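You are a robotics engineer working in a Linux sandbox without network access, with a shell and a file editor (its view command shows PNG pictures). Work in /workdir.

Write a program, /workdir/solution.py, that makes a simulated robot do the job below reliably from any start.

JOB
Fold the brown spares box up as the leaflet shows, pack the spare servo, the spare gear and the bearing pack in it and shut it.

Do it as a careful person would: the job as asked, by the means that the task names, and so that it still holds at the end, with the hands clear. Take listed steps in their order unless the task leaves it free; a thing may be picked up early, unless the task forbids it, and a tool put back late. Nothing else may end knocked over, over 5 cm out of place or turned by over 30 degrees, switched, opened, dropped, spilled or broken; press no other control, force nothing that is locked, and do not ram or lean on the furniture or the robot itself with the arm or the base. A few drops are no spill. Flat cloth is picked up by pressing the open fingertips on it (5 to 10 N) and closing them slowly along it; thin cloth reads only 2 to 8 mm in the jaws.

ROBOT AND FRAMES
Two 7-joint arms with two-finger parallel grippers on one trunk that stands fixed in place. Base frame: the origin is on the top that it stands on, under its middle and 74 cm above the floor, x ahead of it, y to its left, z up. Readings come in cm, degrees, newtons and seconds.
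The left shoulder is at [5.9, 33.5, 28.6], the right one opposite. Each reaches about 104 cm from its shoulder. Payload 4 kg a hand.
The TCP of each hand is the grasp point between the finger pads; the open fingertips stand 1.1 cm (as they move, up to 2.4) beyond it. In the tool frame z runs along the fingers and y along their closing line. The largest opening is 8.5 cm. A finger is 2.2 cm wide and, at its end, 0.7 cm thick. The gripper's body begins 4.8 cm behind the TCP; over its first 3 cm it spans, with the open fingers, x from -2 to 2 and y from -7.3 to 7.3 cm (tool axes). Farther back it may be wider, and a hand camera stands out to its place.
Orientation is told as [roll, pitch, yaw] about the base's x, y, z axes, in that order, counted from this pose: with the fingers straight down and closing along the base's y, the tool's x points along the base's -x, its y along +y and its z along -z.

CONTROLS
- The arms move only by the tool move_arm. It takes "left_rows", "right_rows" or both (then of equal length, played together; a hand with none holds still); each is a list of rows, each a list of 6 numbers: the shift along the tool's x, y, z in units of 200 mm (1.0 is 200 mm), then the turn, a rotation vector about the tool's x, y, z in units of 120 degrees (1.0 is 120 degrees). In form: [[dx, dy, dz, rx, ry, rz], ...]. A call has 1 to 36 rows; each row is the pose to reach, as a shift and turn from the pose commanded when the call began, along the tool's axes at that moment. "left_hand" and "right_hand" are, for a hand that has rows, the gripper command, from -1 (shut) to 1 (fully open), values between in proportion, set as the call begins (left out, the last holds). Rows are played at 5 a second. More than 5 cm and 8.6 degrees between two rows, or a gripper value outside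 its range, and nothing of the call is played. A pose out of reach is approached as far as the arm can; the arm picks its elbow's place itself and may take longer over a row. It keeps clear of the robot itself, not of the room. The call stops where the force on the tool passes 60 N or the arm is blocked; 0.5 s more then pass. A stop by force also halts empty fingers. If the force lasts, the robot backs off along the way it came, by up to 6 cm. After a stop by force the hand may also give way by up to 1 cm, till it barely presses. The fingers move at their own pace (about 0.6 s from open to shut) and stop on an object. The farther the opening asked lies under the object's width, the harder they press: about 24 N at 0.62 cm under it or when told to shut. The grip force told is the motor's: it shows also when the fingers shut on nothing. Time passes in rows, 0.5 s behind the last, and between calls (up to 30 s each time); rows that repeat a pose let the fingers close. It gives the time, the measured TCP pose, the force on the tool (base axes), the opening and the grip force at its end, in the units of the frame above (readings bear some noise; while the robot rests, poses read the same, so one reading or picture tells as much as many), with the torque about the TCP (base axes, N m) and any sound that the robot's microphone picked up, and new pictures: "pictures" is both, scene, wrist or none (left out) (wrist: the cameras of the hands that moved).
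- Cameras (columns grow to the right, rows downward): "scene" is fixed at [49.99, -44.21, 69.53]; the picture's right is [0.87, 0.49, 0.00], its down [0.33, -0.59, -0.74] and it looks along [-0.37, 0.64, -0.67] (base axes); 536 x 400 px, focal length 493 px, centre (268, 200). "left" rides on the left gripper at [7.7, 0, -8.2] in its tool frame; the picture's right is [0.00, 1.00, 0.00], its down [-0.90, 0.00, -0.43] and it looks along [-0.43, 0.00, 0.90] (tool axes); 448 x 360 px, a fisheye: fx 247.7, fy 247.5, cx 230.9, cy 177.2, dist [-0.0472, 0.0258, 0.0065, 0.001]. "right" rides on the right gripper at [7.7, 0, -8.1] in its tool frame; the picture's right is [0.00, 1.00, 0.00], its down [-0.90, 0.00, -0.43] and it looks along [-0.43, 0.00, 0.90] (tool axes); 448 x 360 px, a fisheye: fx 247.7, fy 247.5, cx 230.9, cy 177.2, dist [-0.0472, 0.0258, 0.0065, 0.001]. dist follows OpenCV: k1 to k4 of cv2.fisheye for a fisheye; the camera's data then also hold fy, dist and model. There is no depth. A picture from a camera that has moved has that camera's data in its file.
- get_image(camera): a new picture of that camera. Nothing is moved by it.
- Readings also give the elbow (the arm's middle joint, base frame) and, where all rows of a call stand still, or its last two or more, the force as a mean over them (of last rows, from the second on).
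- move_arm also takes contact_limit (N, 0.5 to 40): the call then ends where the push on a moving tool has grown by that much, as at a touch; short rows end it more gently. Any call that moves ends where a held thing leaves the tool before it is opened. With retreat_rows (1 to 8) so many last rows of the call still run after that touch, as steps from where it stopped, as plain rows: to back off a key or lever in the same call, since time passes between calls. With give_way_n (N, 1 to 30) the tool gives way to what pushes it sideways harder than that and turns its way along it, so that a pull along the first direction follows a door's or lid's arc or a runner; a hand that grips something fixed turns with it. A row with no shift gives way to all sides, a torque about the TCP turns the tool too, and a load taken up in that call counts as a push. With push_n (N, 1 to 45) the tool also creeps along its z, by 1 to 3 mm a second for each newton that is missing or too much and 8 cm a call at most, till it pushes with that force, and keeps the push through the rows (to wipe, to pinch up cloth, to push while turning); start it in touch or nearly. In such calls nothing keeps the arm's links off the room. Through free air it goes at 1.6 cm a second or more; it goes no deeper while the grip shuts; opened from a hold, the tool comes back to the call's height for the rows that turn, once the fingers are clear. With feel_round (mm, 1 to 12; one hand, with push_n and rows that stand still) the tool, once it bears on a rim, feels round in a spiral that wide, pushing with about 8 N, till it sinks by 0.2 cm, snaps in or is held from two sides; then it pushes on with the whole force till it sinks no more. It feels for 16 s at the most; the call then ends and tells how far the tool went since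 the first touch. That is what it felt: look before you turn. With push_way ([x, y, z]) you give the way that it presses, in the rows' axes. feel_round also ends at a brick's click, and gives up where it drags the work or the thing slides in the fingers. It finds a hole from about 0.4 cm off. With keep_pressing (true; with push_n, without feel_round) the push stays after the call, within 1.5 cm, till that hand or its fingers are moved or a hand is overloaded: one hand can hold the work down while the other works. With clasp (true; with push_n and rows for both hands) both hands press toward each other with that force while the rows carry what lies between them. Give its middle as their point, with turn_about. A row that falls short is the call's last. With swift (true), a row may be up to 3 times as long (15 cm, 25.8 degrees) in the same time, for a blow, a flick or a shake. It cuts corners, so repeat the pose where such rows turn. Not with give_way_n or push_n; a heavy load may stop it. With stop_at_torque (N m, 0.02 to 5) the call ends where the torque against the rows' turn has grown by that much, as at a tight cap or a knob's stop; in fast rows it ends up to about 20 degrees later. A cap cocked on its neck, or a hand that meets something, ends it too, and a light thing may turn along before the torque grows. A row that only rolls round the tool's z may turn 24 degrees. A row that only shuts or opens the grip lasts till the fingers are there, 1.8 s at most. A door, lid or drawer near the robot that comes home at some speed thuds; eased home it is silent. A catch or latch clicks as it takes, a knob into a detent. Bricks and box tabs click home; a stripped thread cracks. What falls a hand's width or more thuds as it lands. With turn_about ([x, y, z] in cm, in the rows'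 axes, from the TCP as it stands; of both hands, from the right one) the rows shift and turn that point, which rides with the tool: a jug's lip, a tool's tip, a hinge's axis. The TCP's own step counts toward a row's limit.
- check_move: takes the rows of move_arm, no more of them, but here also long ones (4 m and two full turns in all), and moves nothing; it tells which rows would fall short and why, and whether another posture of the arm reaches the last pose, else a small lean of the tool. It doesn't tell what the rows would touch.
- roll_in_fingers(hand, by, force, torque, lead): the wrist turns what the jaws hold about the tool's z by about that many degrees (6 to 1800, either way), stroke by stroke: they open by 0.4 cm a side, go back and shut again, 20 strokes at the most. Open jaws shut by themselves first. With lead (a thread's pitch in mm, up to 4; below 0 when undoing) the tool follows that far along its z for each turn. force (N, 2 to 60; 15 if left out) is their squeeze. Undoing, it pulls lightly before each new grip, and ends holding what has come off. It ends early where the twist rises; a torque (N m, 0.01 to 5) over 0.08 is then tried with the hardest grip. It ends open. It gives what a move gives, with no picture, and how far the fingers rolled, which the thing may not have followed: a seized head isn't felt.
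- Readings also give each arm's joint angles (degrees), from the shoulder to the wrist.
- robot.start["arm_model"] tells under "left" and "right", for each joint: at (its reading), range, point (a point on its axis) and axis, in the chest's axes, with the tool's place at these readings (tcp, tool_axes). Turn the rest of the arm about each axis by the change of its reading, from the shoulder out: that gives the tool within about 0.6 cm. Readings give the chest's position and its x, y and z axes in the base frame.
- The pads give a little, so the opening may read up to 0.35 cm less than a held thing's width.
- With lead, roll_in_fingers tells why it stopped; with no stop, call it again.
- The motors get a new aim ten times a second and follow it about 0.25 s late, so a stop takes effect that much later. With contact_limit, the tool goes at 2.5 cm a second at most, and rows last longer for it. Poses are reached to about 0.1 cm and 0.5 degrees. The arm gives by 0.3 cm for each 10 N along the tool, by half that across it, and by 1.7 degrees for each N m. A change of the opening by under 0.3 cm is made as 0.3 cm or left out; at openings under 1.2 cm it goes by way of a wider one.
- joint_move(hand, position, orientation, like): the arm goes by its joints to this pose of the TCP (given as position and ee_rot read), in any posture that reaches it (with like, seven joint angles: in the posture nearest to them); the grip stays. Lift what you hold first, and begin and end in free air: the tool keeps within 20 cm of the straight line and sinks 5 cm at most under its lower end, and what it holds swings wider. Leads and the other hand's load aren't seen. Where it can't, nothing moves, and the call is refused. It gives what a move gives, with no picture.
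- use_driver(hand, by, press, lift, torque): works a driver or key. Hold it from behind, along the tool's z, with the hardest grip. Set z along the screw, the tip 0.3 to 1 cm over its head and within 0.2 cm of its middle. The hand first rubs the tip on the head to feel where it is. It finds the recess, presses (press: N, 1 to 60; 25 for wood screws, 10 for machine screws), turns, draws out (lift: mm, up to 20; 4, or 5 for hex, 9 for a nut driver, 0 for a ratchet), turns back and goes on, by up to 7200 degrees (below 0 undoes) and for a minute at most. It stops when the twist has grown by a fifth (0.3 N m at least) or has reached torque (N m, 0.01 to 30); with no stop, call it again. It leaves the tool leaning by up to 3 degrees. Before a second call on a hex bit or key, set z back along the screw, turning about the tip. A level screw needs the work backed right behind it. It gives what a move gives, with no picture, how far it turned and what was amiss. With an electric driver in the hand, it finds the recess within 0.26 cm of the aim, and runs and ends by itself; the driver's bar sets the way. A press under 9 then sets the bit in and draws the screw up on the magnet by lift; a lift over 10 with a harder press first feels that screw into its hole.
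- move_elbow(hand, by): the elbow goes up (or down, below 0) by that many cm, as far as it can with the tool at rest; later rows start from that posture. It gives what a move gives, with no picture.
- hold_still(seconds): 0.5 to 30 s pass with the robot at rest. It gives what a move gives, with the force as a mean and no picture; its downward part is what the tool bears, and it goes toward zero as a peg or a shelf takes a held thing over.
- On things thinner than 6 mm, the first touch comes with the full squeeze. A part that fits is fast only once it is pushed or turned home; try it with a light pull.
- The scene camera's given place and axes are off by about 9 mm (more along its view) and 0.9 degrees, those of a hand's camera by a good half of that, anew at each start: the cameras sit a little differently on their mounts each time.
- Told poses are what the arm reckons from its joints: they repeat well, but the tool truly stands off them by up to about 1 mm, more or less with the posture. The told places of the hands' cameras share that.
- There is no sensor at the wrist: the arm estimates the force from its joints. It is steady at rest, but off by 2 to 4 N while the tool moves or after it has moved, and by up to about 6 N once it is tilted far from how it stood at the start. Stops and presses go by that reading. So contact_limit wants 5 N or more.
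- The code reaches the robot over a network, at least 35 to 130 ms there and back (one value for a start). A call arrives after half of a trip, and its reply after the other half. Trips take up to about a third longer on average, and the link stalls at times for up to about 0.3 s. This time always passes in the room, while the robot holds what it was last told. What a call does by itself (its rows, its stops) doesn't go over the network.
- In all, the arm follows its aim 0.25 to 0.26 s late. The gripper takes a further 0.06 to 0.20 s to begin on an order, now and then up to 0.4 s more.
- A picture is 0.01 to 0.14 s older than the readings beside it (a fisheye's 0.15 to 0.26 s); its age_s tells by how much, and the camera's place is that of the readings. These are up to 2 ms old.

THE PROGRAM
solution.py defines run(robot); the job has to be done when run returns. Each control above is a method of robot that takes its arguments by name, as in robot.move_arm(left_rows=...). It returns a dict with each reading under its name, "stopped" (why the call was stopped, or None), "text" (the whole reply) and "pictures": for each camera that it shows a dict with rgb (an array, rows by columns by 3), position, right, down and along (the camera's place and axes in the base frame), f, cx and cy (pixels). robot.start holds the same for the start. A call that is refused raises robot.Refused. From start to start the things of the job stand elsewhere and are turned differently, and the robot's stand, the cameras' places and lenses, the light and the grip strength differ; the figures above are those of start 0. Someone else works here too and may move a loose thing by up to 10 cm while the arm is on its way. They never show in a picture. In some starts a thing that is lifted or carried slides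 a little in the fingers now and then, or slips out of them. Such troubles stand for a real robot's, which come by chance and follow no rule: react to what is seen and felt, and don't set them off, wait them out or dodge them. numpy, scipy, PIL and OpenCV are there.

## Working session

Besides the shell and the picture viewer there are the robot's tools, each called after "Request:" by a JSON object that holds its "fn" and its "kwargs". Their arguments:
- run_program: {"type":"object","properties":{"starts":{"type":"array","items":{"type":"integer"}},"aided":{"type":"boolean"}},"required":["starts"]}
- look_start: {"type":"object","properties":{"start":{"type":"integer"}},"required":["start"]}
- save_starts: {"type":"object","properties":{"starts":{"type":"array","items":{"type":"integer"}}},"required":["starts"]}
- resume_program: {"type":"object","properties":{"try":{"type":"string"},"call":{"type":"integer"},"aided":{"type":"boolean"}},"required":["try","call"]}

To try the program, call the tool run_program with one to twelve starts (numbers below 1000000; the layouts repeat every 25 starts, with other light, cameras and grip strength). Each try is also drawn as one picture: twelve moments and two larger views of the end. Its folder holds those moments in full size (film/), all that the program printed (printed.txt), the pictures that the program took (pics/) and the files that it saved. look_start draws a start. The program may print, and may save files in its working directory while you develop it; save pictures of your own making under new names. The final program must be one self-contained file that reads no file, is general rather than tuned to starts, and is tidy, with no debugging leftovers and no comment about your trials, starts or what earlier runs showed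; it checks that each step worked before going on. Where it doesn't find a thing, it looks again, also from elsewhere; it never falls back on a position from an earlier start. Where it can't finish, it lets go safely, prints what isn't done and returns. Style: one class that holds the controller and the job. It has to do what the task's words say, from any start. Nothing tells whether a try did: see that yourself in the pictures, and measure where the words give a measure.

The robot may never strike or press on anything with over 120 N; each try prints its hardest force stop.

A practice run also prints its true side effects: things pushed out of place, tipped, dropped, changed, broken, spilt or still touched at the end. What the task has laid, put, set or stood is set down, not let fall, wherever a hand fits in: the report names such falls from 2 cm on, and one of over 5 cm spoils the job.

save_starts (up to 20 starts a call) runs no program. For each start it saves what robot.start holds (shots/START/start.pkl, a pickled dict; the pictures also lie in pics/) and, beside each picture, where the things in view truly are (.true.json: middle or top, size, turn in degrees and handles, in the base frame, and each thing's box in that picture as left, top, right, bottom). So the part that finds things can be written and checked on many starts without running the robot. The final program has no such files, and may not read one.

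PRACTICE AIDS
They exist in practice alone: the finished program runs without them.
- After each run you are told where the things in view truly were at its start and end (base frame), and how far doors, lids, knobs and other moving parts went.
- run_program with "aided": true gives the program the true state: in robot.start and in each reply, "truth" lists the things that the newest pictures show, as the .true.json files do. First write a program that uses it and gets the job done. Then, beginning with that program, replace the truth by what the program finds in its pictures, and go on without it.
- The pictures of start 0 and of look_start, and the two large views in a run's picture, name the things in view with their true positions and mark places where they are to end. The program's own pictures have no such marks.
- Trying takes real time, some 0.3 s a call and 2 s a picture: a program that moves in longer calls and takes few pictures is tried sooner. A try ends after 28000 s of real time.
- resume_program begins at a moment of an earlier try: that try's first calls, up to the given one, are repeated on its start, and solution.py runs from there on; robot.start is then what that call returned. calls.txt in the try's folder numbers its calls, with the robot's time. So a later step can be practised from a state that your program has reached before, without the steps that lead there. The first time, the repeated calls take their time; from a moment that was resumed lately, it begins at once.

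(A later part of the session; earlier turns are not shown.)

Request:
{"fn": "run_program", "kwargs": {"starts": [404,407,408,409,411,412,413,415,417,419,421,423], "aided": true}}

```text
start 404: the program ran to its end; ended at 1344 s after 796 calls; force stops 0; side effects: none; picture: runs/115_start404/film.png
truly, at the start (base frame, cm): brown spares box middle [24.6, -30.2, 0.2], turned -15.0 degrees; spare servo middle [23.5, -64.4, 1.0], turned 106.0 degrees; brown spares box inside top [24.6, -30.0, 0.3], turned -15.0 degrees; spare gear middle [-0.6, -61.9, 1.0], turned 177.0 degrees; bearing pack middle [29.8, 9.6, 1.1], turned -143.0 degrees; brown spares box lid flap middle [31.9, -2.4, 0.2], turned to 0.0 degrees (shut 90.0, open 0.0); brown spares box right lid wing middle [40.3, -13.7, 0.2], turned to 0.0 degrees (shut 90.0, open 0.0); brown spares box lid middle [29.6, -11.2, 0.2], turned to -0.0 degrees (shut 90.0, open 0.0); brown spares box left lid wing middle [19.0, -8.1, 0.2], turned to 0.0 degrees (shut 90.0, open 0.0); brown spares box right front ear middle [33.7, -43.1, 0.2], turned to -0.0 degrees (shut 90.0, open 0.0); brown spares box back wall middle [27.2, -20.4, 0.2], turned to -0.0 degrees (shut 90.0, open 0.0); brown spares box right back ear middle [38.8, -23.5, 0.2], turned to 0.0 degrees (shut 90.0, open 0.0); brown spares box left back ear middle [15.5, -17.4, 0.2], turned to 0.0 degrees (shut 90.0, open 0.0); brown spares box right side middle [36.3, -33.2, 0.2], turned to 0.0 degrees (shut 90.0, open 0.0); brown spares box inner wall middle [20.7, -45.2, 0.2], turned to -0.0 degrees (shut 90.0, open 0.0); brown spares box wall top middle [21.4, -42.6, 0.2], turned to -0.0 degrees (shut 90.0, open 0.0)
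truly, at the end (base frame, cm): brown spares box inside top [26.1, -6.2, 0.3], turned -15.0 degrees
truly, parts that move: brown spares box lid flap turns from 90 (shut) to 0 (open) degrees: 0 at the start, 0 to 96.2 on the way, 83.3 at the end; brown spares box right lid wing turns from 90 (shut) to 0 (open) degrees: 0 at the start, 0 to 161.3 on the way, 95.6 at the end; brown spares box lid turns from 90 (shut) to 0 (open) degrees: -0 at the start, -0.4 to 94.8 on the way, 94.8 at the end; brown spares box left lid wing turns from 90 (shut) to 0 (open) degrees: 0 at the start, 0 to 154.1 on the way, 91.6 at the end; brown spares box right front ear turns from 90 (shut) to 0 (open) degrees: -0 at the start, -12.5 to 160.7 on the way, 89.6 at the end; brown spares box back wall turns from 90 (shut) to 0 (open) degrees: -0 at the start, -0.1 to 90.6 on the way, 87.5 at the end; brown spares box right back ear turns from 90 (shut) to 0 (open) degrees: 0 at the start, -12.5 to 158.4 on the way, 89.4 at the end; brown spares box left back ear turns from 90 (shut) to 0 (open) degrees: 0 at the start, -5.5 to 156.7 on the way, 89.5 at the end
FINISHED

start 407: the program ran to its end; ended at 1403 s after 783 calls; force stops 0; side effects: none; picture: runs/115_start407/film.png
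truly, at the start (base frame, cm): brown spares box middle [13.7, 17.5, 0.2], turned -6.0 degrees; spare servo middle [26.9, -15.2, 1.0], turned -175.0 degrees; brown spares box inside top [13.7, 17.7, 0.3], turned -6.0 degrees; spare gear middle [12.2, -15.5, 1.0], turned -3.0 degrees; bearing pack middle [19.7, 57.5, 1.1], turned -43.0 degrees; brown spares box right front ear middle [24.5, 6.0, 0.2], turned to -0.0 degrees (shut 90.0, open 0.0); brown spares box right side middle [25.7, 16.1, 0.2], turned to 0.0 degrees (shut 90.0, open 0.0); brown spares box right lid wing middle [26.9, 36.1, 0.2], turned to 0.0 degrees (shut 90.0, open 0.0); brown spares box wall top middle [12.3, 4.8, 0.2], turned to -0.0 degrees (shut 90.0, open 0.0); brown spares box front wall middle [12.6, 7.5, 0.2], turned to -0.0 degrees (shut 90.0, open 0.0); brown spares box inner wall middle [12.0, 2.1, 0.2], turned to 0.0 degrees (shut 90.0, open 0.0); brown spares box right back ear middle [26.8, 26.1, 0.2], turned to 0.0 degrees (shut 90.0, open 0.0); brown spares box lid flap middle [16.9, 46.0, 0.2], turned to 0.0 degrees (shut 90.0, open 0.0); brown spares box lid middle [15.9, 37.0, 0.2], turned to 0.0 degrees (shut 90.0, open 0.0); brown spares box back wall middle [14.8, 27.5, 0.2], turned to -0.0 degrees (shut 90.0, open 0.0)
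truly, at the end (base frame, cm): brown spares box inside top [22.8, -20.1, 0.3], turned -6.0 degrees
truly, parts that move: brown spares box right front ear turns from 90 (shut) to 0 (open) degrees: -0 at the start, -12.6 to 159.3 on the way, 89.6 at the end; brown spares box right side turns from 90 (shut) to 0 (open) degrees: 0 at the start, 0 to 140.6 on the way, 89.6 at the end; brown spares box right lid wing turns from 90 (shut) to 0 (open) degrees: 0 at the start, 0 to 158.4 on the way, 94 at the end; brown spares box wall top turns from 90 (shut) to 0 (open) degrees: -0 at the start, -1.4 to 90.4 on the way, 85.7 at the end; brown spares box front wall turns from 90 (shut) to 0 (open) degrees: -0 at the start, -0.8 to 91.2 on the way, 89.5 at the end; brown spares box inner wall turns from 90 (shut) to 0 (open) degrees: 0 at the start, 0 to 125 on the way, 94.8 at the end; brown spares box right back ear turns from 90 (shut) to 0 (open) degrees: 0 at the start, -12.6 to 155.4 on the way, 89.4 at the end; brown spares box lid flap turns from 90 (shut) to 0 (open) degrees: 0 at the start, 0 to 95 on the way, 83.3 at the end
FINISHED

start 408: the program ran to its end; ended at 1163 s after 652 calls; force stops 0; side effects: none; picture: runs/115_start408/film.png
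truly, at the start (base frame, cm): brown spares box middle [25.0, 13.7, 0.2], turned 1.0 degrees; spare servo middle [29.3, -24.5, 1.0], turned -69.0 degrees; brown spares box inside top [25.0, 13.9, 0.3], turned 1.0 degrees; spare gear middle [24.6, -12.7, 1.0], turned 172.0 degrees; bearing pack middle [21.1, 67.6, 1.1], turned -98.0 degrees; brown spares box right front ear middle [37.3, 3.8, 0.2], turned to -0.0 degrees (shut 90.0, open 0.0); brown spares box wall top middle [25.3, 0.9, 0.2], turned to -0.0 degrees (shut 90.0, open 0.0); brown spares box inner wall middle [25.4, -1.8, 0.2], turned to 0.0 degrees (shut 90.0, open 0.0); brown spares box front wall middle [25.2, 3.6, 0.2], turned to -0.0 degrees (shut 90.0, open 0.0); brown spares box right side middle [37.0, 14.0, 0.2], turned to 0.0 degrees (shut 90.0, open 0.0); brown spares box lid flap middle [24.3, 42.4, 0.2], turned to 0.0 degrees (shut 90.0, open 0.0); brown spares box right lid wing middle [35.5, 33.9, 0.2], turned to 0.0 degrees (shut 90.0, open 0.0); brown spares box right back ear middle [36.8, 24.0, 0.2], turned to 0.0 degrees (shut 90.0, open 0.0); brown spares box left front ear middle [13.2, 3.2, 0.2], turned to -0.0 degrees (shut 90.0, open 0.0); brown spares box back wall middle [24.7, 23.8, 0.2], turned to -0.0 degrees (shut 90.0, open 0.0); brown spares box left side middle [12.9, 13.4, 0.2], turned to 0.0 degrees (shut 90.0, open 0.0)
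truly, at the end (base frame, cm): brown spares box inside top [34.0, 4.4, 0.3], turned 0.0 degrees
truly, parts that move: brown spares box right front ear turns from 90 (shut) to 0 (open) degrees: -0 at the start, -14.8 to 160 on the way, 89.6 at the end; brown spares box wall top turns from 90 (shut) to 0 (open) degrees: -0 at the start, -1.3 to 90.2 on the way, 86.1 at the end; brown spares box inner wall turns from 90 (shut) to 0 (open) degrees: 0 at the start, 0 to 125 on the way, 93.9 at the end; brown spares box front wall turns from 90 (shut) to 0 (open) degrees: -0 at the start, -0.8 to 91.6 on the way, 89.5 at the end; brown spares box right side turns from 90 (shut) to 0 (open) degrees: 0 at the start, 0 to 141.6 on the way, 89.6 at the end; brown spares box lid flap turns from 90 (shut) to 0 (open) degrees: 0 at the start, 0 to 95.1 on the way, 84 at the end; brown spares box right lid wing turns from 90 (shut) to 0 (open) degrees: 0 at the start, 0 to 161.3 on the way, 95.7 at the end; brown spares box right back ear turns from 90 (shut) to 0 (open) degrees: 0 at the start, -14.8 to 154.7 on the way, 89.5 at the end
FINISHED

start 409: the program ran to its end; ended at 1166 s after 664 calls; force stops 0; side effects: none; picture: runs/115_start409/film.png
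truly, at the start (base frame, cm): brown spares box middle [26.1, -26.3, 0.2], turned -20.0 degrees; spare servo middle [26.2, -51.5, 1.0], turned 91.0 degrees; brown spares box inside top [26.2, -26.2, 0.3], turned -20.0 degrees; spare gear middle [21.9, -61.0, 1.0], turned 47.0 degrees; bearing pack middle [9.0, 15.2, 1.1], turned -118.0 degrees; brown spares box right lid wing middle [43.2, -11.3, 0.2], turned to 0.0 degrees (shut 90.0, open 0.0); brown spares box right back ear middle [40.8, -20.9, 0.2], turned to 0.0 degrees (shut 90.0, open 0.0); brown spares box lid flap middle [35.8, 0.7, 0.2], turned to 0.0 degrees (shut 90.0, open 0.0); brown spares box lid middle [32.7, -7.8, 0.2], turned to 0.0 degrees (shut 90.0, open 0.0); brown spares box right front ear middle [34.0, -40.0, 0.2], turned to -0.0 degrees (shut 90.0, open 0.0); brown spares box back wall middle [29.5, -16.8, 0.2], turned to -0.0 degrees (shut 90.0, open 0.0); brown spares box inner wall middle [20.9, -40.9, 0.2], turned to 0.0 degrees (shut 90.0, open 0.0); brown spares box wall top middle [21.8, -38.4, 0.2], turned to -0.0 degrees (shut 90.0, open 0.0); brown spares box right side middle [37.5, -30.4, 0.2], turned to 0.0 degrees (shut 90.0, open 0.0); brown spares box front wall middle [22.7, -35.8, 0.2], turned to -0.0 degrees (shut 90.0, open 0.0); brown spares box left lid wing middle [22.4, -3.8, 0.2], turned to 0.0 degrees (shut 90.0, open 0.0)
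truly, at the end (base frame, cm): brown spares box inside top [33.2, -14.5, 0.3], turned -3.0 degrees
truly, parts that move: brown spares box right lid wing turns from 90 (shut) to 0 (open) degrees: 0 at the start, 0 to 160.2 on the way, 95.1 at the end; brown spares box right back ear turns from 90 (shut) to 0 (open) degrees: 0 at the start, -14 to 156.7 on the way, 89.4 at the end; brown spares box lid flap turns from 90 (shut) to 0 (open) degrees: 0 at the start, 0 to 94.9 on the way, 84 at the end; brown spares box lid turns from 90 (shut) to 0 (open) degrees: 0 at the start, -0.3 to 94.7 on the way, 94.7 at the end; brown spares box right front ear turns from 90 (shut) to 0 (open) degrees: -0 at the start, -14 to 157.3 on the way, 89.6 at the end; brown spares box back wall turns from 90 (shut) to 0 (open) degrees: -0 at the start, -0.2 to 90.7 on the way, 87.5 at the end; brown spares box inner wall turns from 90 (shut) to 0 (open) degrees: 0 at the start, 0 to 124.6 on the way, 94.3 at the end; brown spares box wall top turns from 90 (shut) to 0 (open) degrees: -0 at the start, -2 to 89.8 on the way, 85.6 at the end
FINISHED

start 411: the program ran to its end; ended at 1471 s after 865 calls; force stops 0; side effects: none; picture: runs/115_start411/film.png
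truly, at the start (base frame, cm): brown spares box middle [8.7, 15.9, 0.2], turned -171.0 degrees; spare servo middle [32.0, 42.5, 1.0], turned 50.0 degrees; brown spares box inside top [8.7, 15.7, 0.3], turned -171.0 degrees; spare gear middle [22.0, 40.2, 1.0], turned 1.0 degrees; bearing pack middle [13.0, -21.7, 1.1], turned 163.0 degrees; box leaflet middle [43.5, 1.6, 13.3], turned -103.0 degrees; brown spares box left lid wing middle [22.7, -2.1, 0.2], turned to 0.0 degrees (shut 90.0, open 0.0); brown spares box left back ear middle [22.1, 7.8, 0.2], turned to 0.0 degrees (shut 90.0, open 0.0); brown spares box left side middle [20.6, 17.7, 0.2], turned to 0.0 degrees (shut 90.0, open 0.0); brown spares box lid middle [11.7, -3.5, 0.2], turned to 0.0 degrees (shut 90.0, open 0.0); brown spares box back wall middle [10.2, 5.9, 0.2], turned to -0.0 degrees (shut 90.0, open 0.0); brown spares box lid flap middle [13.1, -12.5, 0.2], turned to 0.0 degrees (shut 90.0, open 0.0); brown spares box left front ear middle [19.0, 27.8, 0.2], turned to -0.0 degrees (shut 90.0, open 0.0)
truly, at the end (base frame, cm): brown spares box inside top [26.7, 28.0, 0.3], turned -21.0 degrees; box leaflet middle [43.5, 1.6, 13.3], turned -103.0 degrees
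truly, parts that move: brown spares box left lid wing turns from 90 (shut) to 0 (open) degrees: 0 at the start, 0 to 155.7 on the way, 92.3 at the end; brown spares box left back ear turns from 90 (shut) to 0 (open) degrees: 0 at the start, -10.1 to 156.3 on the way, 89.5 at the end; brown spares box left side turns from 90 (shut) to 0 (open) degrees: 0 at the start, 0 to 139.4 on the way, 89.6 at the end; brown spares box lid turns from 90 (shut) to 0 (open) degrees: 0 at the start, -0.2 to 94.8 on the way, 94.8 at the end; brown spares box back wall turns from 90 (shut) to 0 (open) degrees: -0 at the start, -0.4 to 90.6 on the way, 87.5 at the end; brown spares box lid flap turns from 90 (shut) to 0 (open) degrees: 0 at the start, 0 to 91.7 on the way, 83.3 at the end; brown spares box left front ear turns from 90 (shut) to 0 (open) degrees: -0 at the start, -10.1 to 156.3 on the way, 89.6 at the end; brown spares box inner wall turns from 90 (shut) to 0 (open) degrees: 0 at the start, 0 to 124.6 on the way, 94.6 at the end
FINISHED

start 412: the program ran to its end; ended at 1223 s after 702 calls; force stops 0; side effects: none; picture: runs/115_start412/film.png
truly, at the start (base frame, cm): brown spares box middle [23.5, -25.2, 0.2], turned 12.0 degrees; spare servo middle [26.6, -60.3, 1.0], turned 134.0 degrees; brown spares box inside top [23.4, -25.0, 0.3], turned 12.0 degrees; spare gear middle [27.5, -48.9, 1.0], turned -12.0 degrees; bearing pack middle [10.3, 21.7, 1.1], turned 90.0 degrees; brown spares box right front ear middle [37.4, -32.7, 0.2], turned to -0.0 degrees (shut 90.0, open 0.0); brown spares box inner wall middle [26.6, -40.4, 0.2], turned to 0.0 degrees (shut 90.0, open 0.0); brown spares box right back ear middle [33.2,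 -12.9, 0.2], turned to 0.0 degrees (shut 90.0, open 0.0); brown spares box right lid wing middle [30.1, -3.4, 0.2], turned to 0.0 degrees (shut 90.0, open 0.0); brown spares box wall top middle [26.1, -37.7, 0.2], turned to -0.0 degrees (shut 90.0, open 0.0); brown spares box front wall middle [25.5, -35.1, 0.2], turned to -0.0 degrees (shut 90.0, open 0.0); brown spares box right side middle [35.3, -22.7, 0.2], turned to 0.0 degrees (shut 90.0, open 0.0)
truly, at the end (base frame, cm): 
truly, parts that move: brown spares box right front ear turns from 90 (shut) to 0 (open) degrees: -0 at the start, -17.4 to 162.2 on the way, 89.6 at the end; brown spares box inner wall turns from 90 (shut) to 0 (open) degrees: 0 at the start, 0 to 125.5 on the way, 95 at the end; brown spares box right back ear turns from 90 (shut) to 0 (open) degrees: 0 at the start, -17.4 to 158.7 on the way, 89.5 at the end; brown spares box right lid wing turns from 90 (shut) to 0 (open) degrees: 0 at the start, 0 to 159.5 on the way, 94.5 at the end; brown spares box wall top turns from 90 (shut) to 0 (open) degrees: -0 at the start, -0.9 to 89.7 on the way, 85.2 at the end; brown spares box front wall turns from 90 (shut) to 0 (open) degrees: -0 at the start, -0.9 to 91.5 on the way, 89.5 at the end; brown spares box right side turns from 90 (shut) to 0 (open) degrees: 0 at the start, 0 to 142.3 on the way, 89.6 at the end; brown spares box lid flap turns from 90 (shut) to 0 (open) degrees: 0 at the start, 0 to 95.8 on the way, 83.7 at the end
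FINISHED

start 413: the program ran to its end; ended at 1358 s after 793 calls; force stops 0; side effects: none; picture: runs/115_start413/film.png
truly, at the start (base frame, cm): brown spares box middle [13.6, 16.5, 0.2], turned -3.0 degrees; spare servo middle [25.2, -4.2, 1.0], turned 153.0 degrees; brown spares box inside top [13.6, 16.6, 0.3], turned -3.0 degrees; spare gear middle [12.9, -13.5, 1.0], turned -72.0 degrees; bearing pack middle [3.9, 61.7, 1.1], turned 139.0 degrees; brown spares box right front ear middle [25.1, 5.7, 0.2], turned to -0.0 degrees (shut 90.0, open 0.0); brown spares box right side middle [25.6, 15.9, 0.2], turned to 0.0 degrees (shut 90.0, open 0.0); brown spares box inner wall middle [12.9, 1.0, 0.2], turned to 0.0 degrees (shut 90.0, open 0.0); brown spares box wall top middle [13.0, 3.7, 0.2], turned to -0.0 degrees (shut 90.0, open 0.0); brown spares box front wall middle [13.1, 6.4, 0.2], turned to -0.0 degrees (shut 90.0, open 0.0); brown spares box right back ear middle [26.0, 26.0, 0.2], turned to 0.0 degrees (shut 90.0, open 0.0); brown spares box right lid wing middle [25.5, 35.9, 0.2], turned to 0.0 degrees (shut 90.0, open 0.0)
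truly, at the end (base frame, cm): brown spares box inside top [23.9, 38.0, 0.3], turned -1.0 degrees
truly, parts that move: brown spares box right front ear turns from 90 (shut) to 0 (open) degrees: -0 at the start, -12.4 to 156.9 on the way, 89.6 at the end; brown spares box right side turns from 90 (shut) to 0 (open) degrees: 0 at the start, 0 to 140.5 on the way, 89.6 at the end; brown spares box inner wall turns from 90 (shut) to 0 (open) degrees: 0 at the start, 0 to 124.9 on the way, 94.2 at the end; brown spares box wall top turns from 90 (shut) to 0 (open) degrees: -0 at the start, -1.3 to 89.4 on the way, 85.4 at the end; brown spares box front wall turns from 90 (shut) to 0 (open) degrees: -0 at the start, -0 to 91.1 on the way, 89.4 at the end; brown spares box right back ear turns from 90 (shut) to 0 (open) degrees: 0 at the start, -12.3 to 152.6 on the way, 89.4 at the end; brown spares box right lid wing turns from 90 (shut) to 0 (open) degrees: 0 at the start, 0 to 159.5 on the way, 94.7 at the end; brown spares box left front ear turns from 90 (shut) to 0 (open) degrees: -0 at the start, -11 to 157.8 on the way, 89.6 at the end
FINISHED

start 415: the program ran to its end; ended at 1376 s after 757 calls; force stops 0; side effects: none; picture: runs/115_start415/film.png
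truly, at the start (base frame, cm): brown spares box middle [17.2, -12.7, 0.2], turned 21.0 degrees; spare servo middle [17.1, -41.4, 1.0], turned 6.0 degrees; brown spares box inside top [17.2, -12.5, 0.3], turned 21.0 degrees; spare gear middle [24.8, -49.9, 1.0], turned 98.0 degrees; bearing pack middle [24.4, 26.4, 1.1], turned 161.0 degrees; brown spares box right front ear middle [32.2, -17.9, 0.2], turned to -0.0 degrees (shut 90.0, open 0.0); brown spares box right side middle [28.5, -8.4, 0.2], turned to 0.0 degrees (shut 90.0, open 0.0); brown spares box right back ear middle [24.9, 1.0, 0.2], turned to 0.0 degrees (shut 90.0, open 0.0); brown spares box front wall middle [20.9, -22.1, 0.2], turned to -0.0 degrees (shut 90.0, open 0.0); brown spares box wall top middle [21.8, -24.7, 0.2], turned to -0.0 degrees (shut 90.0, open 0.0); brown spares box inner wall middle [22.8, -27.2, 0.2], turned to 0.0 degrees (shut 90.0, open 0.0); brown spares box right lid wing middle [20.4, 9.9, 0.2], turned to 0.0 degrees (shut 90.0, open 0.0); brown spares box back wall middle [13.6, -3.3, 0.2], turned to -0.0 degrees (shut 90.0, open 0.0)
truly, at the end (base frame, cm): 
truly, parts that move: brown spares box right front ear turns from 90 (shut) to 0 (open) degrees: -0 at the start, -8.7 to 160.5 on the way, 89.6 at the end; brown spares box right side turns from 90 (shut) to 0 (open) degrees: 0 at the start, 0 to 138.7 on the way, 89.7 at the end; brown spares box right back ear turns from 90 (shut) to 0 (open) degrees: 0 at the start, -8.7 to 152.8 on the way, 89.4 at the end; brown spares box front wall turns from 90 (shut) to 0 (open) degrees: -0 at the start, -0 to 91.1 on the way, 89.5 at the end; brown spares box wall top turns from 90 (shut) to 0 (open) degrees: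 -0 at the start, -1.9 to 91.3 on the way, 86.8 at the end; brown spares box inner wall turns from 90 (shut) to 0 (open) degrees: 0 at the start, 0 to 124.7 on the way, 93.7 at the end; brown spares box right lid wing turns from 90 (shut) to 0 (open) degrees: 0 at the start, 0 to 161 on the way, 95.6 at the end; brown spares box back wall turns from 90 (shut) to 0 (open) degrees: -0 at the start, -0.2 to 90.6 on the way, 87.5 at the end
FINISHED

start 417: the program ran to its end; ended at 1318 s after 764 calls; force stops 0; side effects: none; picture: runs/115_start417/film.png
truly, at the start (base frame, cm): brown spares box middle [24.3, -27.3, 0.2], turned -21.0 degrees; spare servo middle [27.9, -55.9, 1.0], turned 52.0 degrees; brown spares box inside top [24.4, -27.2, 0.3], turned -21.0 degrees; spare gear middle [15.7, -67.6, 1.0], turned 92.0 degrees; bearing pack middle [15.6, 24.1, 1.1], turned 143.0 degrees; brown spares box lid flap middle [34.8, -0.6, 0.2], turned to 0.0 degrees (shut 90.0, open 0.0); brown spares box lid middle [31.5, -9.1, 0.2], turned to -0.0 degrees (shut 90.0, open 0.0); brown spares box right lid wing middle [41.9, -12.8, 0.2], turned to 0.0 degrees (shut 90.0, open 0.0); brown spares box left lid wing middle [21.3, -4.7, 0.2], turned to 0.0 degrees (shut 90.0, open 0.0); brown spares box back wall middle [28.0, -17.9, 0.2], turned to -0.0 degrees (shut 90.0, open 0.0); brown spares box right back ear middle [39.2, -22.4, 0.2], turned to 0.0 degrees (shut 90.0, open 0.0); brown spares box right front ear middle [31.8, -41.3, 0.2], turned to -0.0 degrees (shut 90.0, open 0.0); brown spares box left back ear middle [16.8, -13.6, 0.2], turned to 0.0 degrees (shut 90.0, open 0.0); brown spares box right side middle [35.6, -31.7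, 0.2], turned to 0.0 degrees (shut 90.0, open 0.0); brown spares box inner wall middle [18.7, -41.8, 0.2], turned to -0.0 degrees (shut 90.0, open 0.0); brown spares box left side middle [13.1, -22.9, 0.2], turned to 0.0 degrees (shut 90.0, open 0.0)
truly, at the end (base frame, cm): brown spares box middle [27.5, 18.0, 0.2], turned -172.0 degrees
truly, parts that move: brown spares box lid flap turns from 90 (shut) to 0 (open) degrees: 0 at the start, 0 to 96.8 on the way, 83.7 at the end; brown spares box lid turns from 90 (shut) to 0 (open) degrees: -0 at the start, -0.3 to 94.7 on the way, 94.7 at the end; brown spares box right lid wing turns from 90 (shut) to 0 (open) degrees: 0 at the start, 0 to 155.9 on the way, 92 at the end; brown spares box left lid wing turns from 90 (shut) to 0 (open) degrees: 0 at the start, 0 to 161.5 on the way, 95.8 at the end; brown spares box back wall turns from 90 (shut) to 0 (open) degrees: -0 at the start, -0.4 to 90.6 on the way, 87.5 at the end; brown spares box right back ear turns from 90 (shut) to 0 (open) degrees: 0 at the start, -10.5 to 156.4 on the way, 89.6 at the end; brown spares box right front ear turns from 90 (shut) to 0 (open) degrees: -0 at the start, -10.5 to 163.6 on the way, 89.6 at the end; brown spares box left back ear turns from 90 (shut) to 0 (open) degrees: 0 at the start, -7.8 to 158.1 on the way, 89.4 at the end
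FINISHED

start 419: the program ran to its end; ended at 1350 s after 746 calls; force stops 0; side effects: none; picture: runs/115_start419/film.png
truly, at the start (base frame, cm): brown spares box middle [12.1, 14.6, 0.2], turned -4.0 degrees; spare servo middle [23.1, -25.3, 1.0], turned -91.0 degrees; brown spares box inside top [12.1, 14.8, 0.3], turned -4.0 degrees; spare gear middle [16.0, -18.2, 1.0], turned 5.0 degrees; bearing pack middle [30.1, 54.3, 1.1], turned -180.0 degrees; brown spares box right front ear middle [23.5, 3.6, 0.2], turned to -0.0 degrees (shut 90.0, open 0.0); brown spares box right lid wing middle [24.4, 33.8, 0.2], turned to 0.0 degrees (shut 90.0, open 0.0); brown spares box right side middle [24.1, 13.8, 0.2], turned to 0.0 degrees (shut 90.0, open 0.0); brown spares box lid flap middle [13.9, 43.3, 0.2], turned to 0.0 degrees (shut 90.0, open 0.0); brown spares box right back ear middle [24.8, 23.8, 0.2], turned to 0.0 degrees (shut 90.0, open 0.0); brown spares box wall top middle [11.3, 1.8, 0.2], turned to -0.0 degrees (shut 90.0, open 0.0); brown spares box front wall middle [11.5, 4.5, 0.2], turned to -0.0 degrees (shut 90.0, open 0.0); brown spares box inner wall middle [11.1, -0.9, 0.2], turned to 0.0 degrees (shut 90.0, open 0.0)
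truly, at the end (base frame, cm): brown spares box inside top [29.4, -14.6, 0.3], turned -3.0 degrees
truly, parts that move: brown spares box right front ear turns from 90 (shut) to 0 (open) degrees: -0 at the start, -14.3 to 157.2 on the way, 89.6 at the end; brown spares box right lid wing turns from 90 (shut) to 0 (open) degrees: 0 at the start, 0 to 162.7 on the way, 96.7 at the end; brown spares box right side turns from 90 (shut) to 0 (open) degrees: 0 at the start, 0 to 141.4 on the way, 89.6 at the end; brown spares box lid flap turns from 90 (shut) to 0 (open) degrees: 0 at the start, 0 to 97.6 on the way, 84 at the end; brown spares box right back ear turns from 90 (shut) to 0 (open) degrees: 0 at the start, -14.3 to 158.5 on the way, 89.5 at the end; brown spares box wall top turns from 90 (shut) to 0 (open) degrees: -0 at the start, -2 to 90.5 on the way, 85.4 at the end; brown spares box front wall turns from 90 (shut) to 0 (open) degrees: -0 at the start, -0.9 to 91.2 on the way, 89.5 at the end; brown spares box inner wall turns from 90 (shut) to 0 (open) degrees: 0 at the start, 0 to 125.5 on the way, 94.5 at the end
FINISHED

start 421: the program ran to its end; ended at 1348 s after 816 calls; force stops 0; side effects: none; picture: runs/115_start421/film.png
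truly, at the start (base frame, cm): brown spares box middle [19.6, -4.7, 0.2], turned -14.0 degrees; spare servo middle [21.2, -30.4, 1.0], turned 49.0 degrees; brown spares box inside top [19.6, -4.5, 0.3], turned -14.0 degrees; bearing pack middle [20.4, 36.5, 1.1], turned 2.0 degrees; brown spares box right lid wing middle [35.0, 12.1, 0.2], turned to 0.0 degrees (shut 90.0, open 0.0); brown spares box right back ear middle [33.7, 2.2, 0.2], turned to 0.0 degrees (shut 90.0, open 0.0); brown spares box right side middle [31.3, -7.5, 0.2], turned to 0.0 degrees (shut 90.0, open 0.0); brown spares box lid middle [24.2, 14.4, 0.2], turned to -0.0 degrees (shut 90.0, open 0.0); brown spares box right front ear middle [28.9, -17.5, 0.2], turned to -0.0 degrees (shut 90.0, open 0.0); brown spares box back wall middle [22.0, 5.1, 0.2], turned to -0.0 degrees (shut 90.0, open 0.0); brown spares box lid flap middle [26.4, 23.2, 0.2], turned to 0.0 degrees (shut 90.0, open 0.0)
truly, at the end (base frame, cm): 
truly, parts that move: brown spares box right lid wing turns from 90 (shut) to 0 (open) degrees: 0 at the start, 0 to 160.3 on the way, 95.1 at the end; brown spares box right back ear turns from 90 (shut) to 0 (open) degrees: 0 at the start, -10.7 to 152.5 on the way, 89.4 at the end; brown spares box right side turns from 90 (shut) to 0 (open) degrees: 0 at the start, 0 to 139.7 on the way, 89.6 at the end; brown spares box lid turns from 90 (shut) to 0 (open) degrees: -0 at the start, -0.2 to 94.7 on the way, 94.7 at the end; brown spares box right front ear turns from 90 (shut) to 0 (open) degrees: -0 at the start, -10.7 to 159.5 on the way, 89.6 at the end; brown spares box back wall turns from 90 (shut) to 0 (open) degrees: -0 at the start, -0.3 to 90.5 on the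 way, 87.5 at the end; brown spares box lid flap turns from 90 (shut) to 0 (open) degrees: 0 at the start, 0 to 96.1 on the way, 84.3 at the end; brown spares box inner wall turns from 90 (shut) to 0 (open) degrees: -0 at the start, -0 to 125.8 on the way, 93.7 at the end
FINISHED

start 423: the program ran to its end; ended at 1506 s after 830 calls; force stops 0; side effects: none; picture: runs/115_start423/film.png
truly, at the start (base frame, cm): brown spares box middle [10.7, 16.8, 0.2], turned -165.0 degrees; spare servo middle [17.4, 42.6, 1.0], turned 40.0 degrees; brown spares box inside top [10.8, 16.7, 0.3], turned -165.0 degrees; spare gear middle [15.3, 54.2, 1.0], turned 120.0 degrees; bearing pack middle [25.0, -17.1, 1.1], turned 173.0 degrees; box leaflet middle [41.9, 5.5, 13.3], turned -88.0 degrees; brown spares box left lid wing middle [26.7, 0.6, 0.2], turned to 0.0 degrees (shut 90.0, open 0.0); brown spares box left back ear middle [25.0, 10.4, 0.2], turned to 0.0 degrees (shut 90.0, open 0.0); brown spares box left side middle [22.4, 20.0, 0.2], turned to 0.0 degrees (shut 90.0, open 0.0); brown spares box lid middle [15.9, -2.1, 0.2], turned to 0.0 degrees (shut 90.0, open 0.0); brown spares box back wall middle [13.4, 7.1, 0.2], turned to -0.0 degrees (shut 90.0, open 0.0); brown spares box lid flap middle [18.4, -10.9, 0.2], turned to 0.0 degrees (shut 90.0, open 0.0); brown spares box left front ear middle [19.6, 29.9, 0.2], turned to -0.0 degrees (shut 90.0, open 0.0); brown spares box right lid wing middle [5.4, -5.3, 0.2], turned to 0.0 degrees (shut 90.0, open 0.0); brown spares box right back ear middle [1.8, 4.0, 0.2], turned to 0.0 degrees (shut 90.0, open 0.0); brown spares box front wall middle [8.0, 26.5, 0.2], turned to -0.0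 degrees (shut 90.0, open 0.0)
truly, at the end (base frame, cm): box leaflet middle [41.9, 5.5, 13.3], turned -88.0 degrees
truly, parts that move: brown spares box left lid wing turns from 90 (shut) to 0 (open) degrees: 0 at the start, 0 to 159.7 on the way, 94.8 at the end; brown spares box left back ear turns from 90 (shut) to 0 (open) degrees: 0 at the start, -14.8 to 151.7 on the way, 89.4 at the end; brown spares box left side turns from 90 (shut) to 0 (open) degrees: 0 at the start, 0 to 141.6 on the way, 89.8 at the end; brown spares box lid turns from 90 (shut) to 0 (open) degrees: 0 at the start, -0.2 to 94.7 on the way, 94.7 at the end; brown spares box back wall turns from 90 (shut) to 0 (open) degrees: -0 at the start, -0.2 to 90.5 on the way, 87.5 at the end; brown spares box lid flap turns from 90 (shut) to 0 (open) degrees: 0 at the start, 0 to 98.9 on the way, 84.1 at the end; brown spares box left front ear turns from 90 (shut) to 0 (open) degrees: -0 at the start, -14.8 to 164.7 on the way, 89.6 at the end; brown spares box right lid wing turns from 90 (shut) to 0 (open) degrees: 0 at the start, 0 to 155.8 on the way, 92.4 at the end
FINISHED
```

```bash
cd /workdir; grep -E "STOP|FAILED|UNFIN|unwind|unlikely|took|calibrate|seek|nudge|close|heard: [^c]|hover|moved|refused|SHORT" runs/115_start*/log.txt | sed 's/runs.115_start//; s/.log.txt//' | cut -c1-170 | head -60; cat my/fin.py; python my/fin.py 115
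```

```text
404:  NOTE box moved 52 [ 25.1 -17.1 -14.9] [ 25.2 -15.6 -12.3]
409:    1 SHORT left hand out of reach, approached as far as the arm can: row 2 (row 2: joint 6 at its end (1 is at the shoulder); short by 0.7 cm and 0.0 degrees)
413:  NOTE look took 13 calls
415:  NOTE seek 31 bearing pack
415:  NOTE hover 643 spare servo [ 17.3 -41.7  28.1] [ 17.1 -41.6   6.6]
415:  NOTE hover 697 bearing pack [-14.6  47.5  -1.1] [-14.1  46.  -59.5]
419:  NOTE box moved 90 [25.1 14.4 -3.6] [26.7 14.7 -4.5]
419:  NOTE close ['right', 'right', 'scene']
421:  NOTE look took 16 calls
423:  NOTE unwind 132 left [-21.2, -9.3, -145.7, 120.6, 17.1, 78.9, 34.4] True
423:  NOTE unwind 171 right [61.9, -16.5, 160.4, 89.5, 5.6, 74.9, -2.5] True
423:  NOTE look took 9 calls
423:  NOTE look took 9 calls
423:  NOTE look took 10 calls
423:  NOTE look took 8 calls
import sys,glob,cv2,numpy as np,json
# for each try: the hand picture after the last item was packed, and the last film frame / last look
rows=[]
for d in sorted(glob.glob(f'/workdir/runs/{sys.argv[1]}_*')):
    fs=sorted(glob.glob(d+'/pics/*.png')); cams=[f.split('_')[-1][:-4] for f in fs]
    singles=[i for i in range(len(fs)) if cams[i]!='scene' and not('scene' in cams[i+1:i+3] and int(fs[i+cams[i:].index('scene')].split('/')[-1].split('_')[0])-int(fs[i].split('/')[-1].split('_')[0])<3)]
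    k=singles[-1]; cam=cams[k]; j=next(i for i in range(k+1,len(fs)) if cams[i]==cam)
    ims=[cv2.imread(fs[j]),cv2.imread(fs[-3]),cv2.imread(fs[-2])]
    ims=[cv2.resize(i[0:300,40:420],(213,168)) for i in ims]
    cv2.putText(ims[0],d[-4:],(2,14),0,0.5,(0,0,255),2); rows.append(np.hstack(ims))
if len(rows)%2: rows.append(rows[0]*0)
cv2.imwrite('/workdir/my/m.png',np.vstack([np.hstack(rows[i:i+2]) for i in range(0,len(rows),2)]))
```

View /workdir/my/m.png

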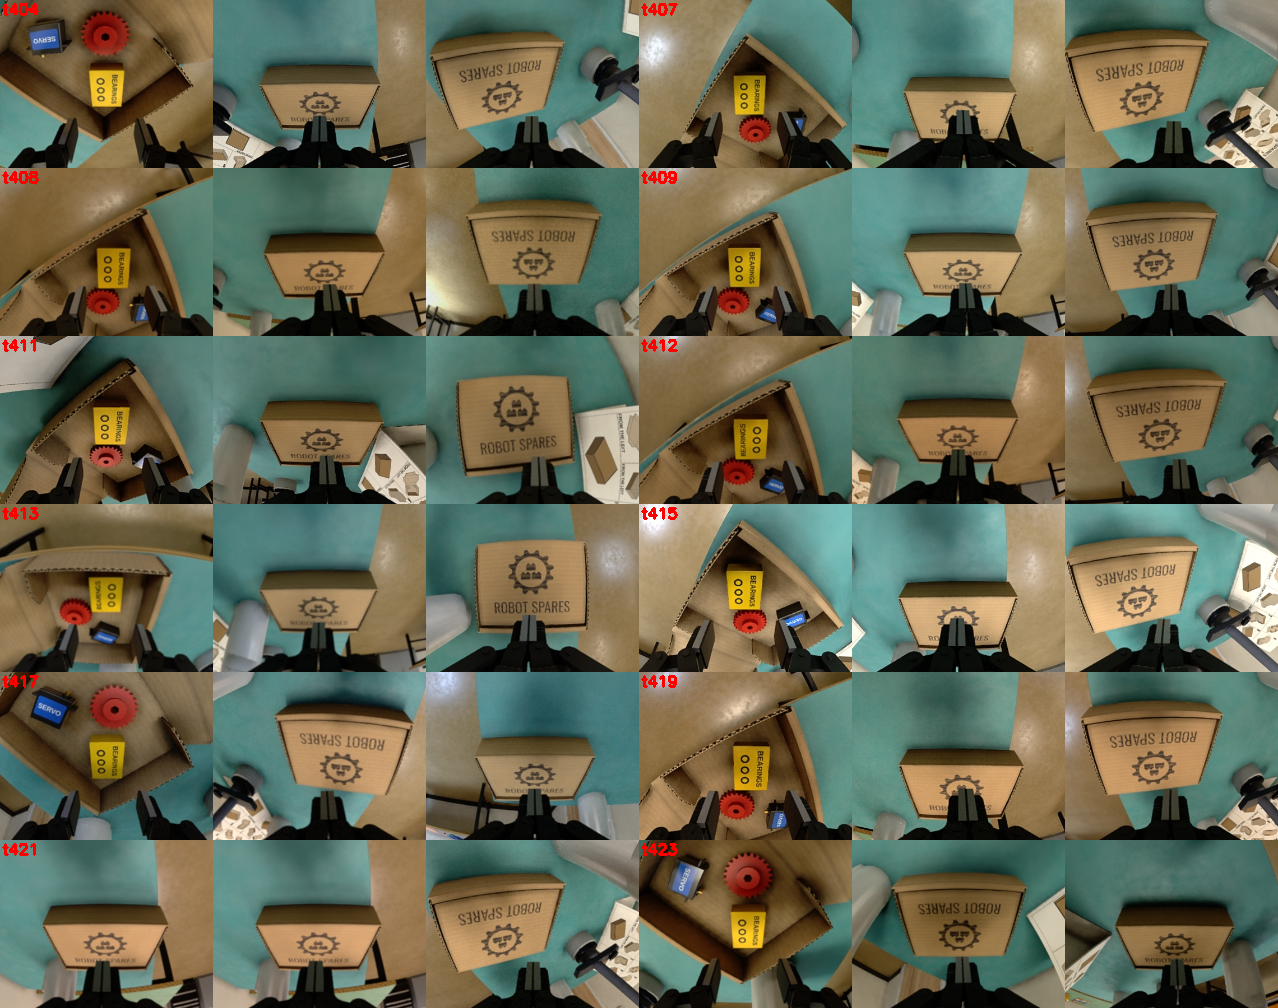

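```bash
cd /workdir && grep -A1 -E "pack " runs/115_start421/log.txt | cut -c1-170; tail -12 runs/115_start421/log.txt | cut -c1-170; echo; for d in runs/115_start*; do echo $d $(grep -c "carry" $d/log.txt) $(grep -c "tow" $d/log.txt); done
```

```text
  carry 51 bearing pack [21. 37.  2.] -> [ 6.  49.9 59.5] True ([5.9, 50.0, 1.1], 0)
  posture 53 right 15 bend 33.2 True 1.3s 2
--
== 686 pack spare servo
  carry 707 spare servo [ 22. -42.   0.] -> [ 17.7 -21.6  29.4] True ([17.8, -21.2, 1.3], 0)
== 707 pack spare gear
  carry 729 spare gear [  1. -25.   0.] -> [ 23.5 -17.8   0. ] True ([23.8, -17.8, 1.3], 0)
== 729 pack bearing pack
  posture 746 left 48 bend 59.0 True 3.3s 0
  carry 757 bearing pack [ 6. 50. 62.] -> [ 27.8 -24.  -29.6] True ([26.9, -23.4, 1.4], 0)
== 757 lid t=1225
  carry 729 spare gear [  1. -25.   0.] -> [ 23.5 -17.8   0. ] True ([23.8, -17.8, 1.3], 0)
== 729 pack bearing pack
  posture 746 left 48 bend 59.0 True 3.3s 0
  carry 757 bearing pack [ 6. 50. 62.] -> [ 27.8 -24.  -29.6] True ([26.9, -23.4, 1.4], 0)
== 757 lid t=1225
  posture 764 left 32 bend 44.6 True 2.2s 0
  NOTE look took 16 calls
  by left x 0.0 0.9 -0.5 z -0.0 -0.5 -0.9 hold 1.1 -4.8 6.9 z -0.5 0.4 -0.8
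  hold [0.03, 0.18] [ 4.7 -8.5 33.2] 
  look 812 [ 22.6 -21.1 -14. ] err [-0.05, -0.0, 0.11]  {'lid': (90, 95), 'bw': (88, 88)}
FINISHED
t=1348 calls=816 real=972

runs/115_start404 4 6
runs/115_start407 6 5
runs/115_start408 4 1
runs/115_start409 3 3
runs/115_start411 6 9
runs/115_start412 4 4
runs/115_start413 5 5
runs/115_start415 6 5
runs/115_start417 4 6
runs/115_start419 6 2
runs/115_start421 5 7
runs/115_start423 4 9
```

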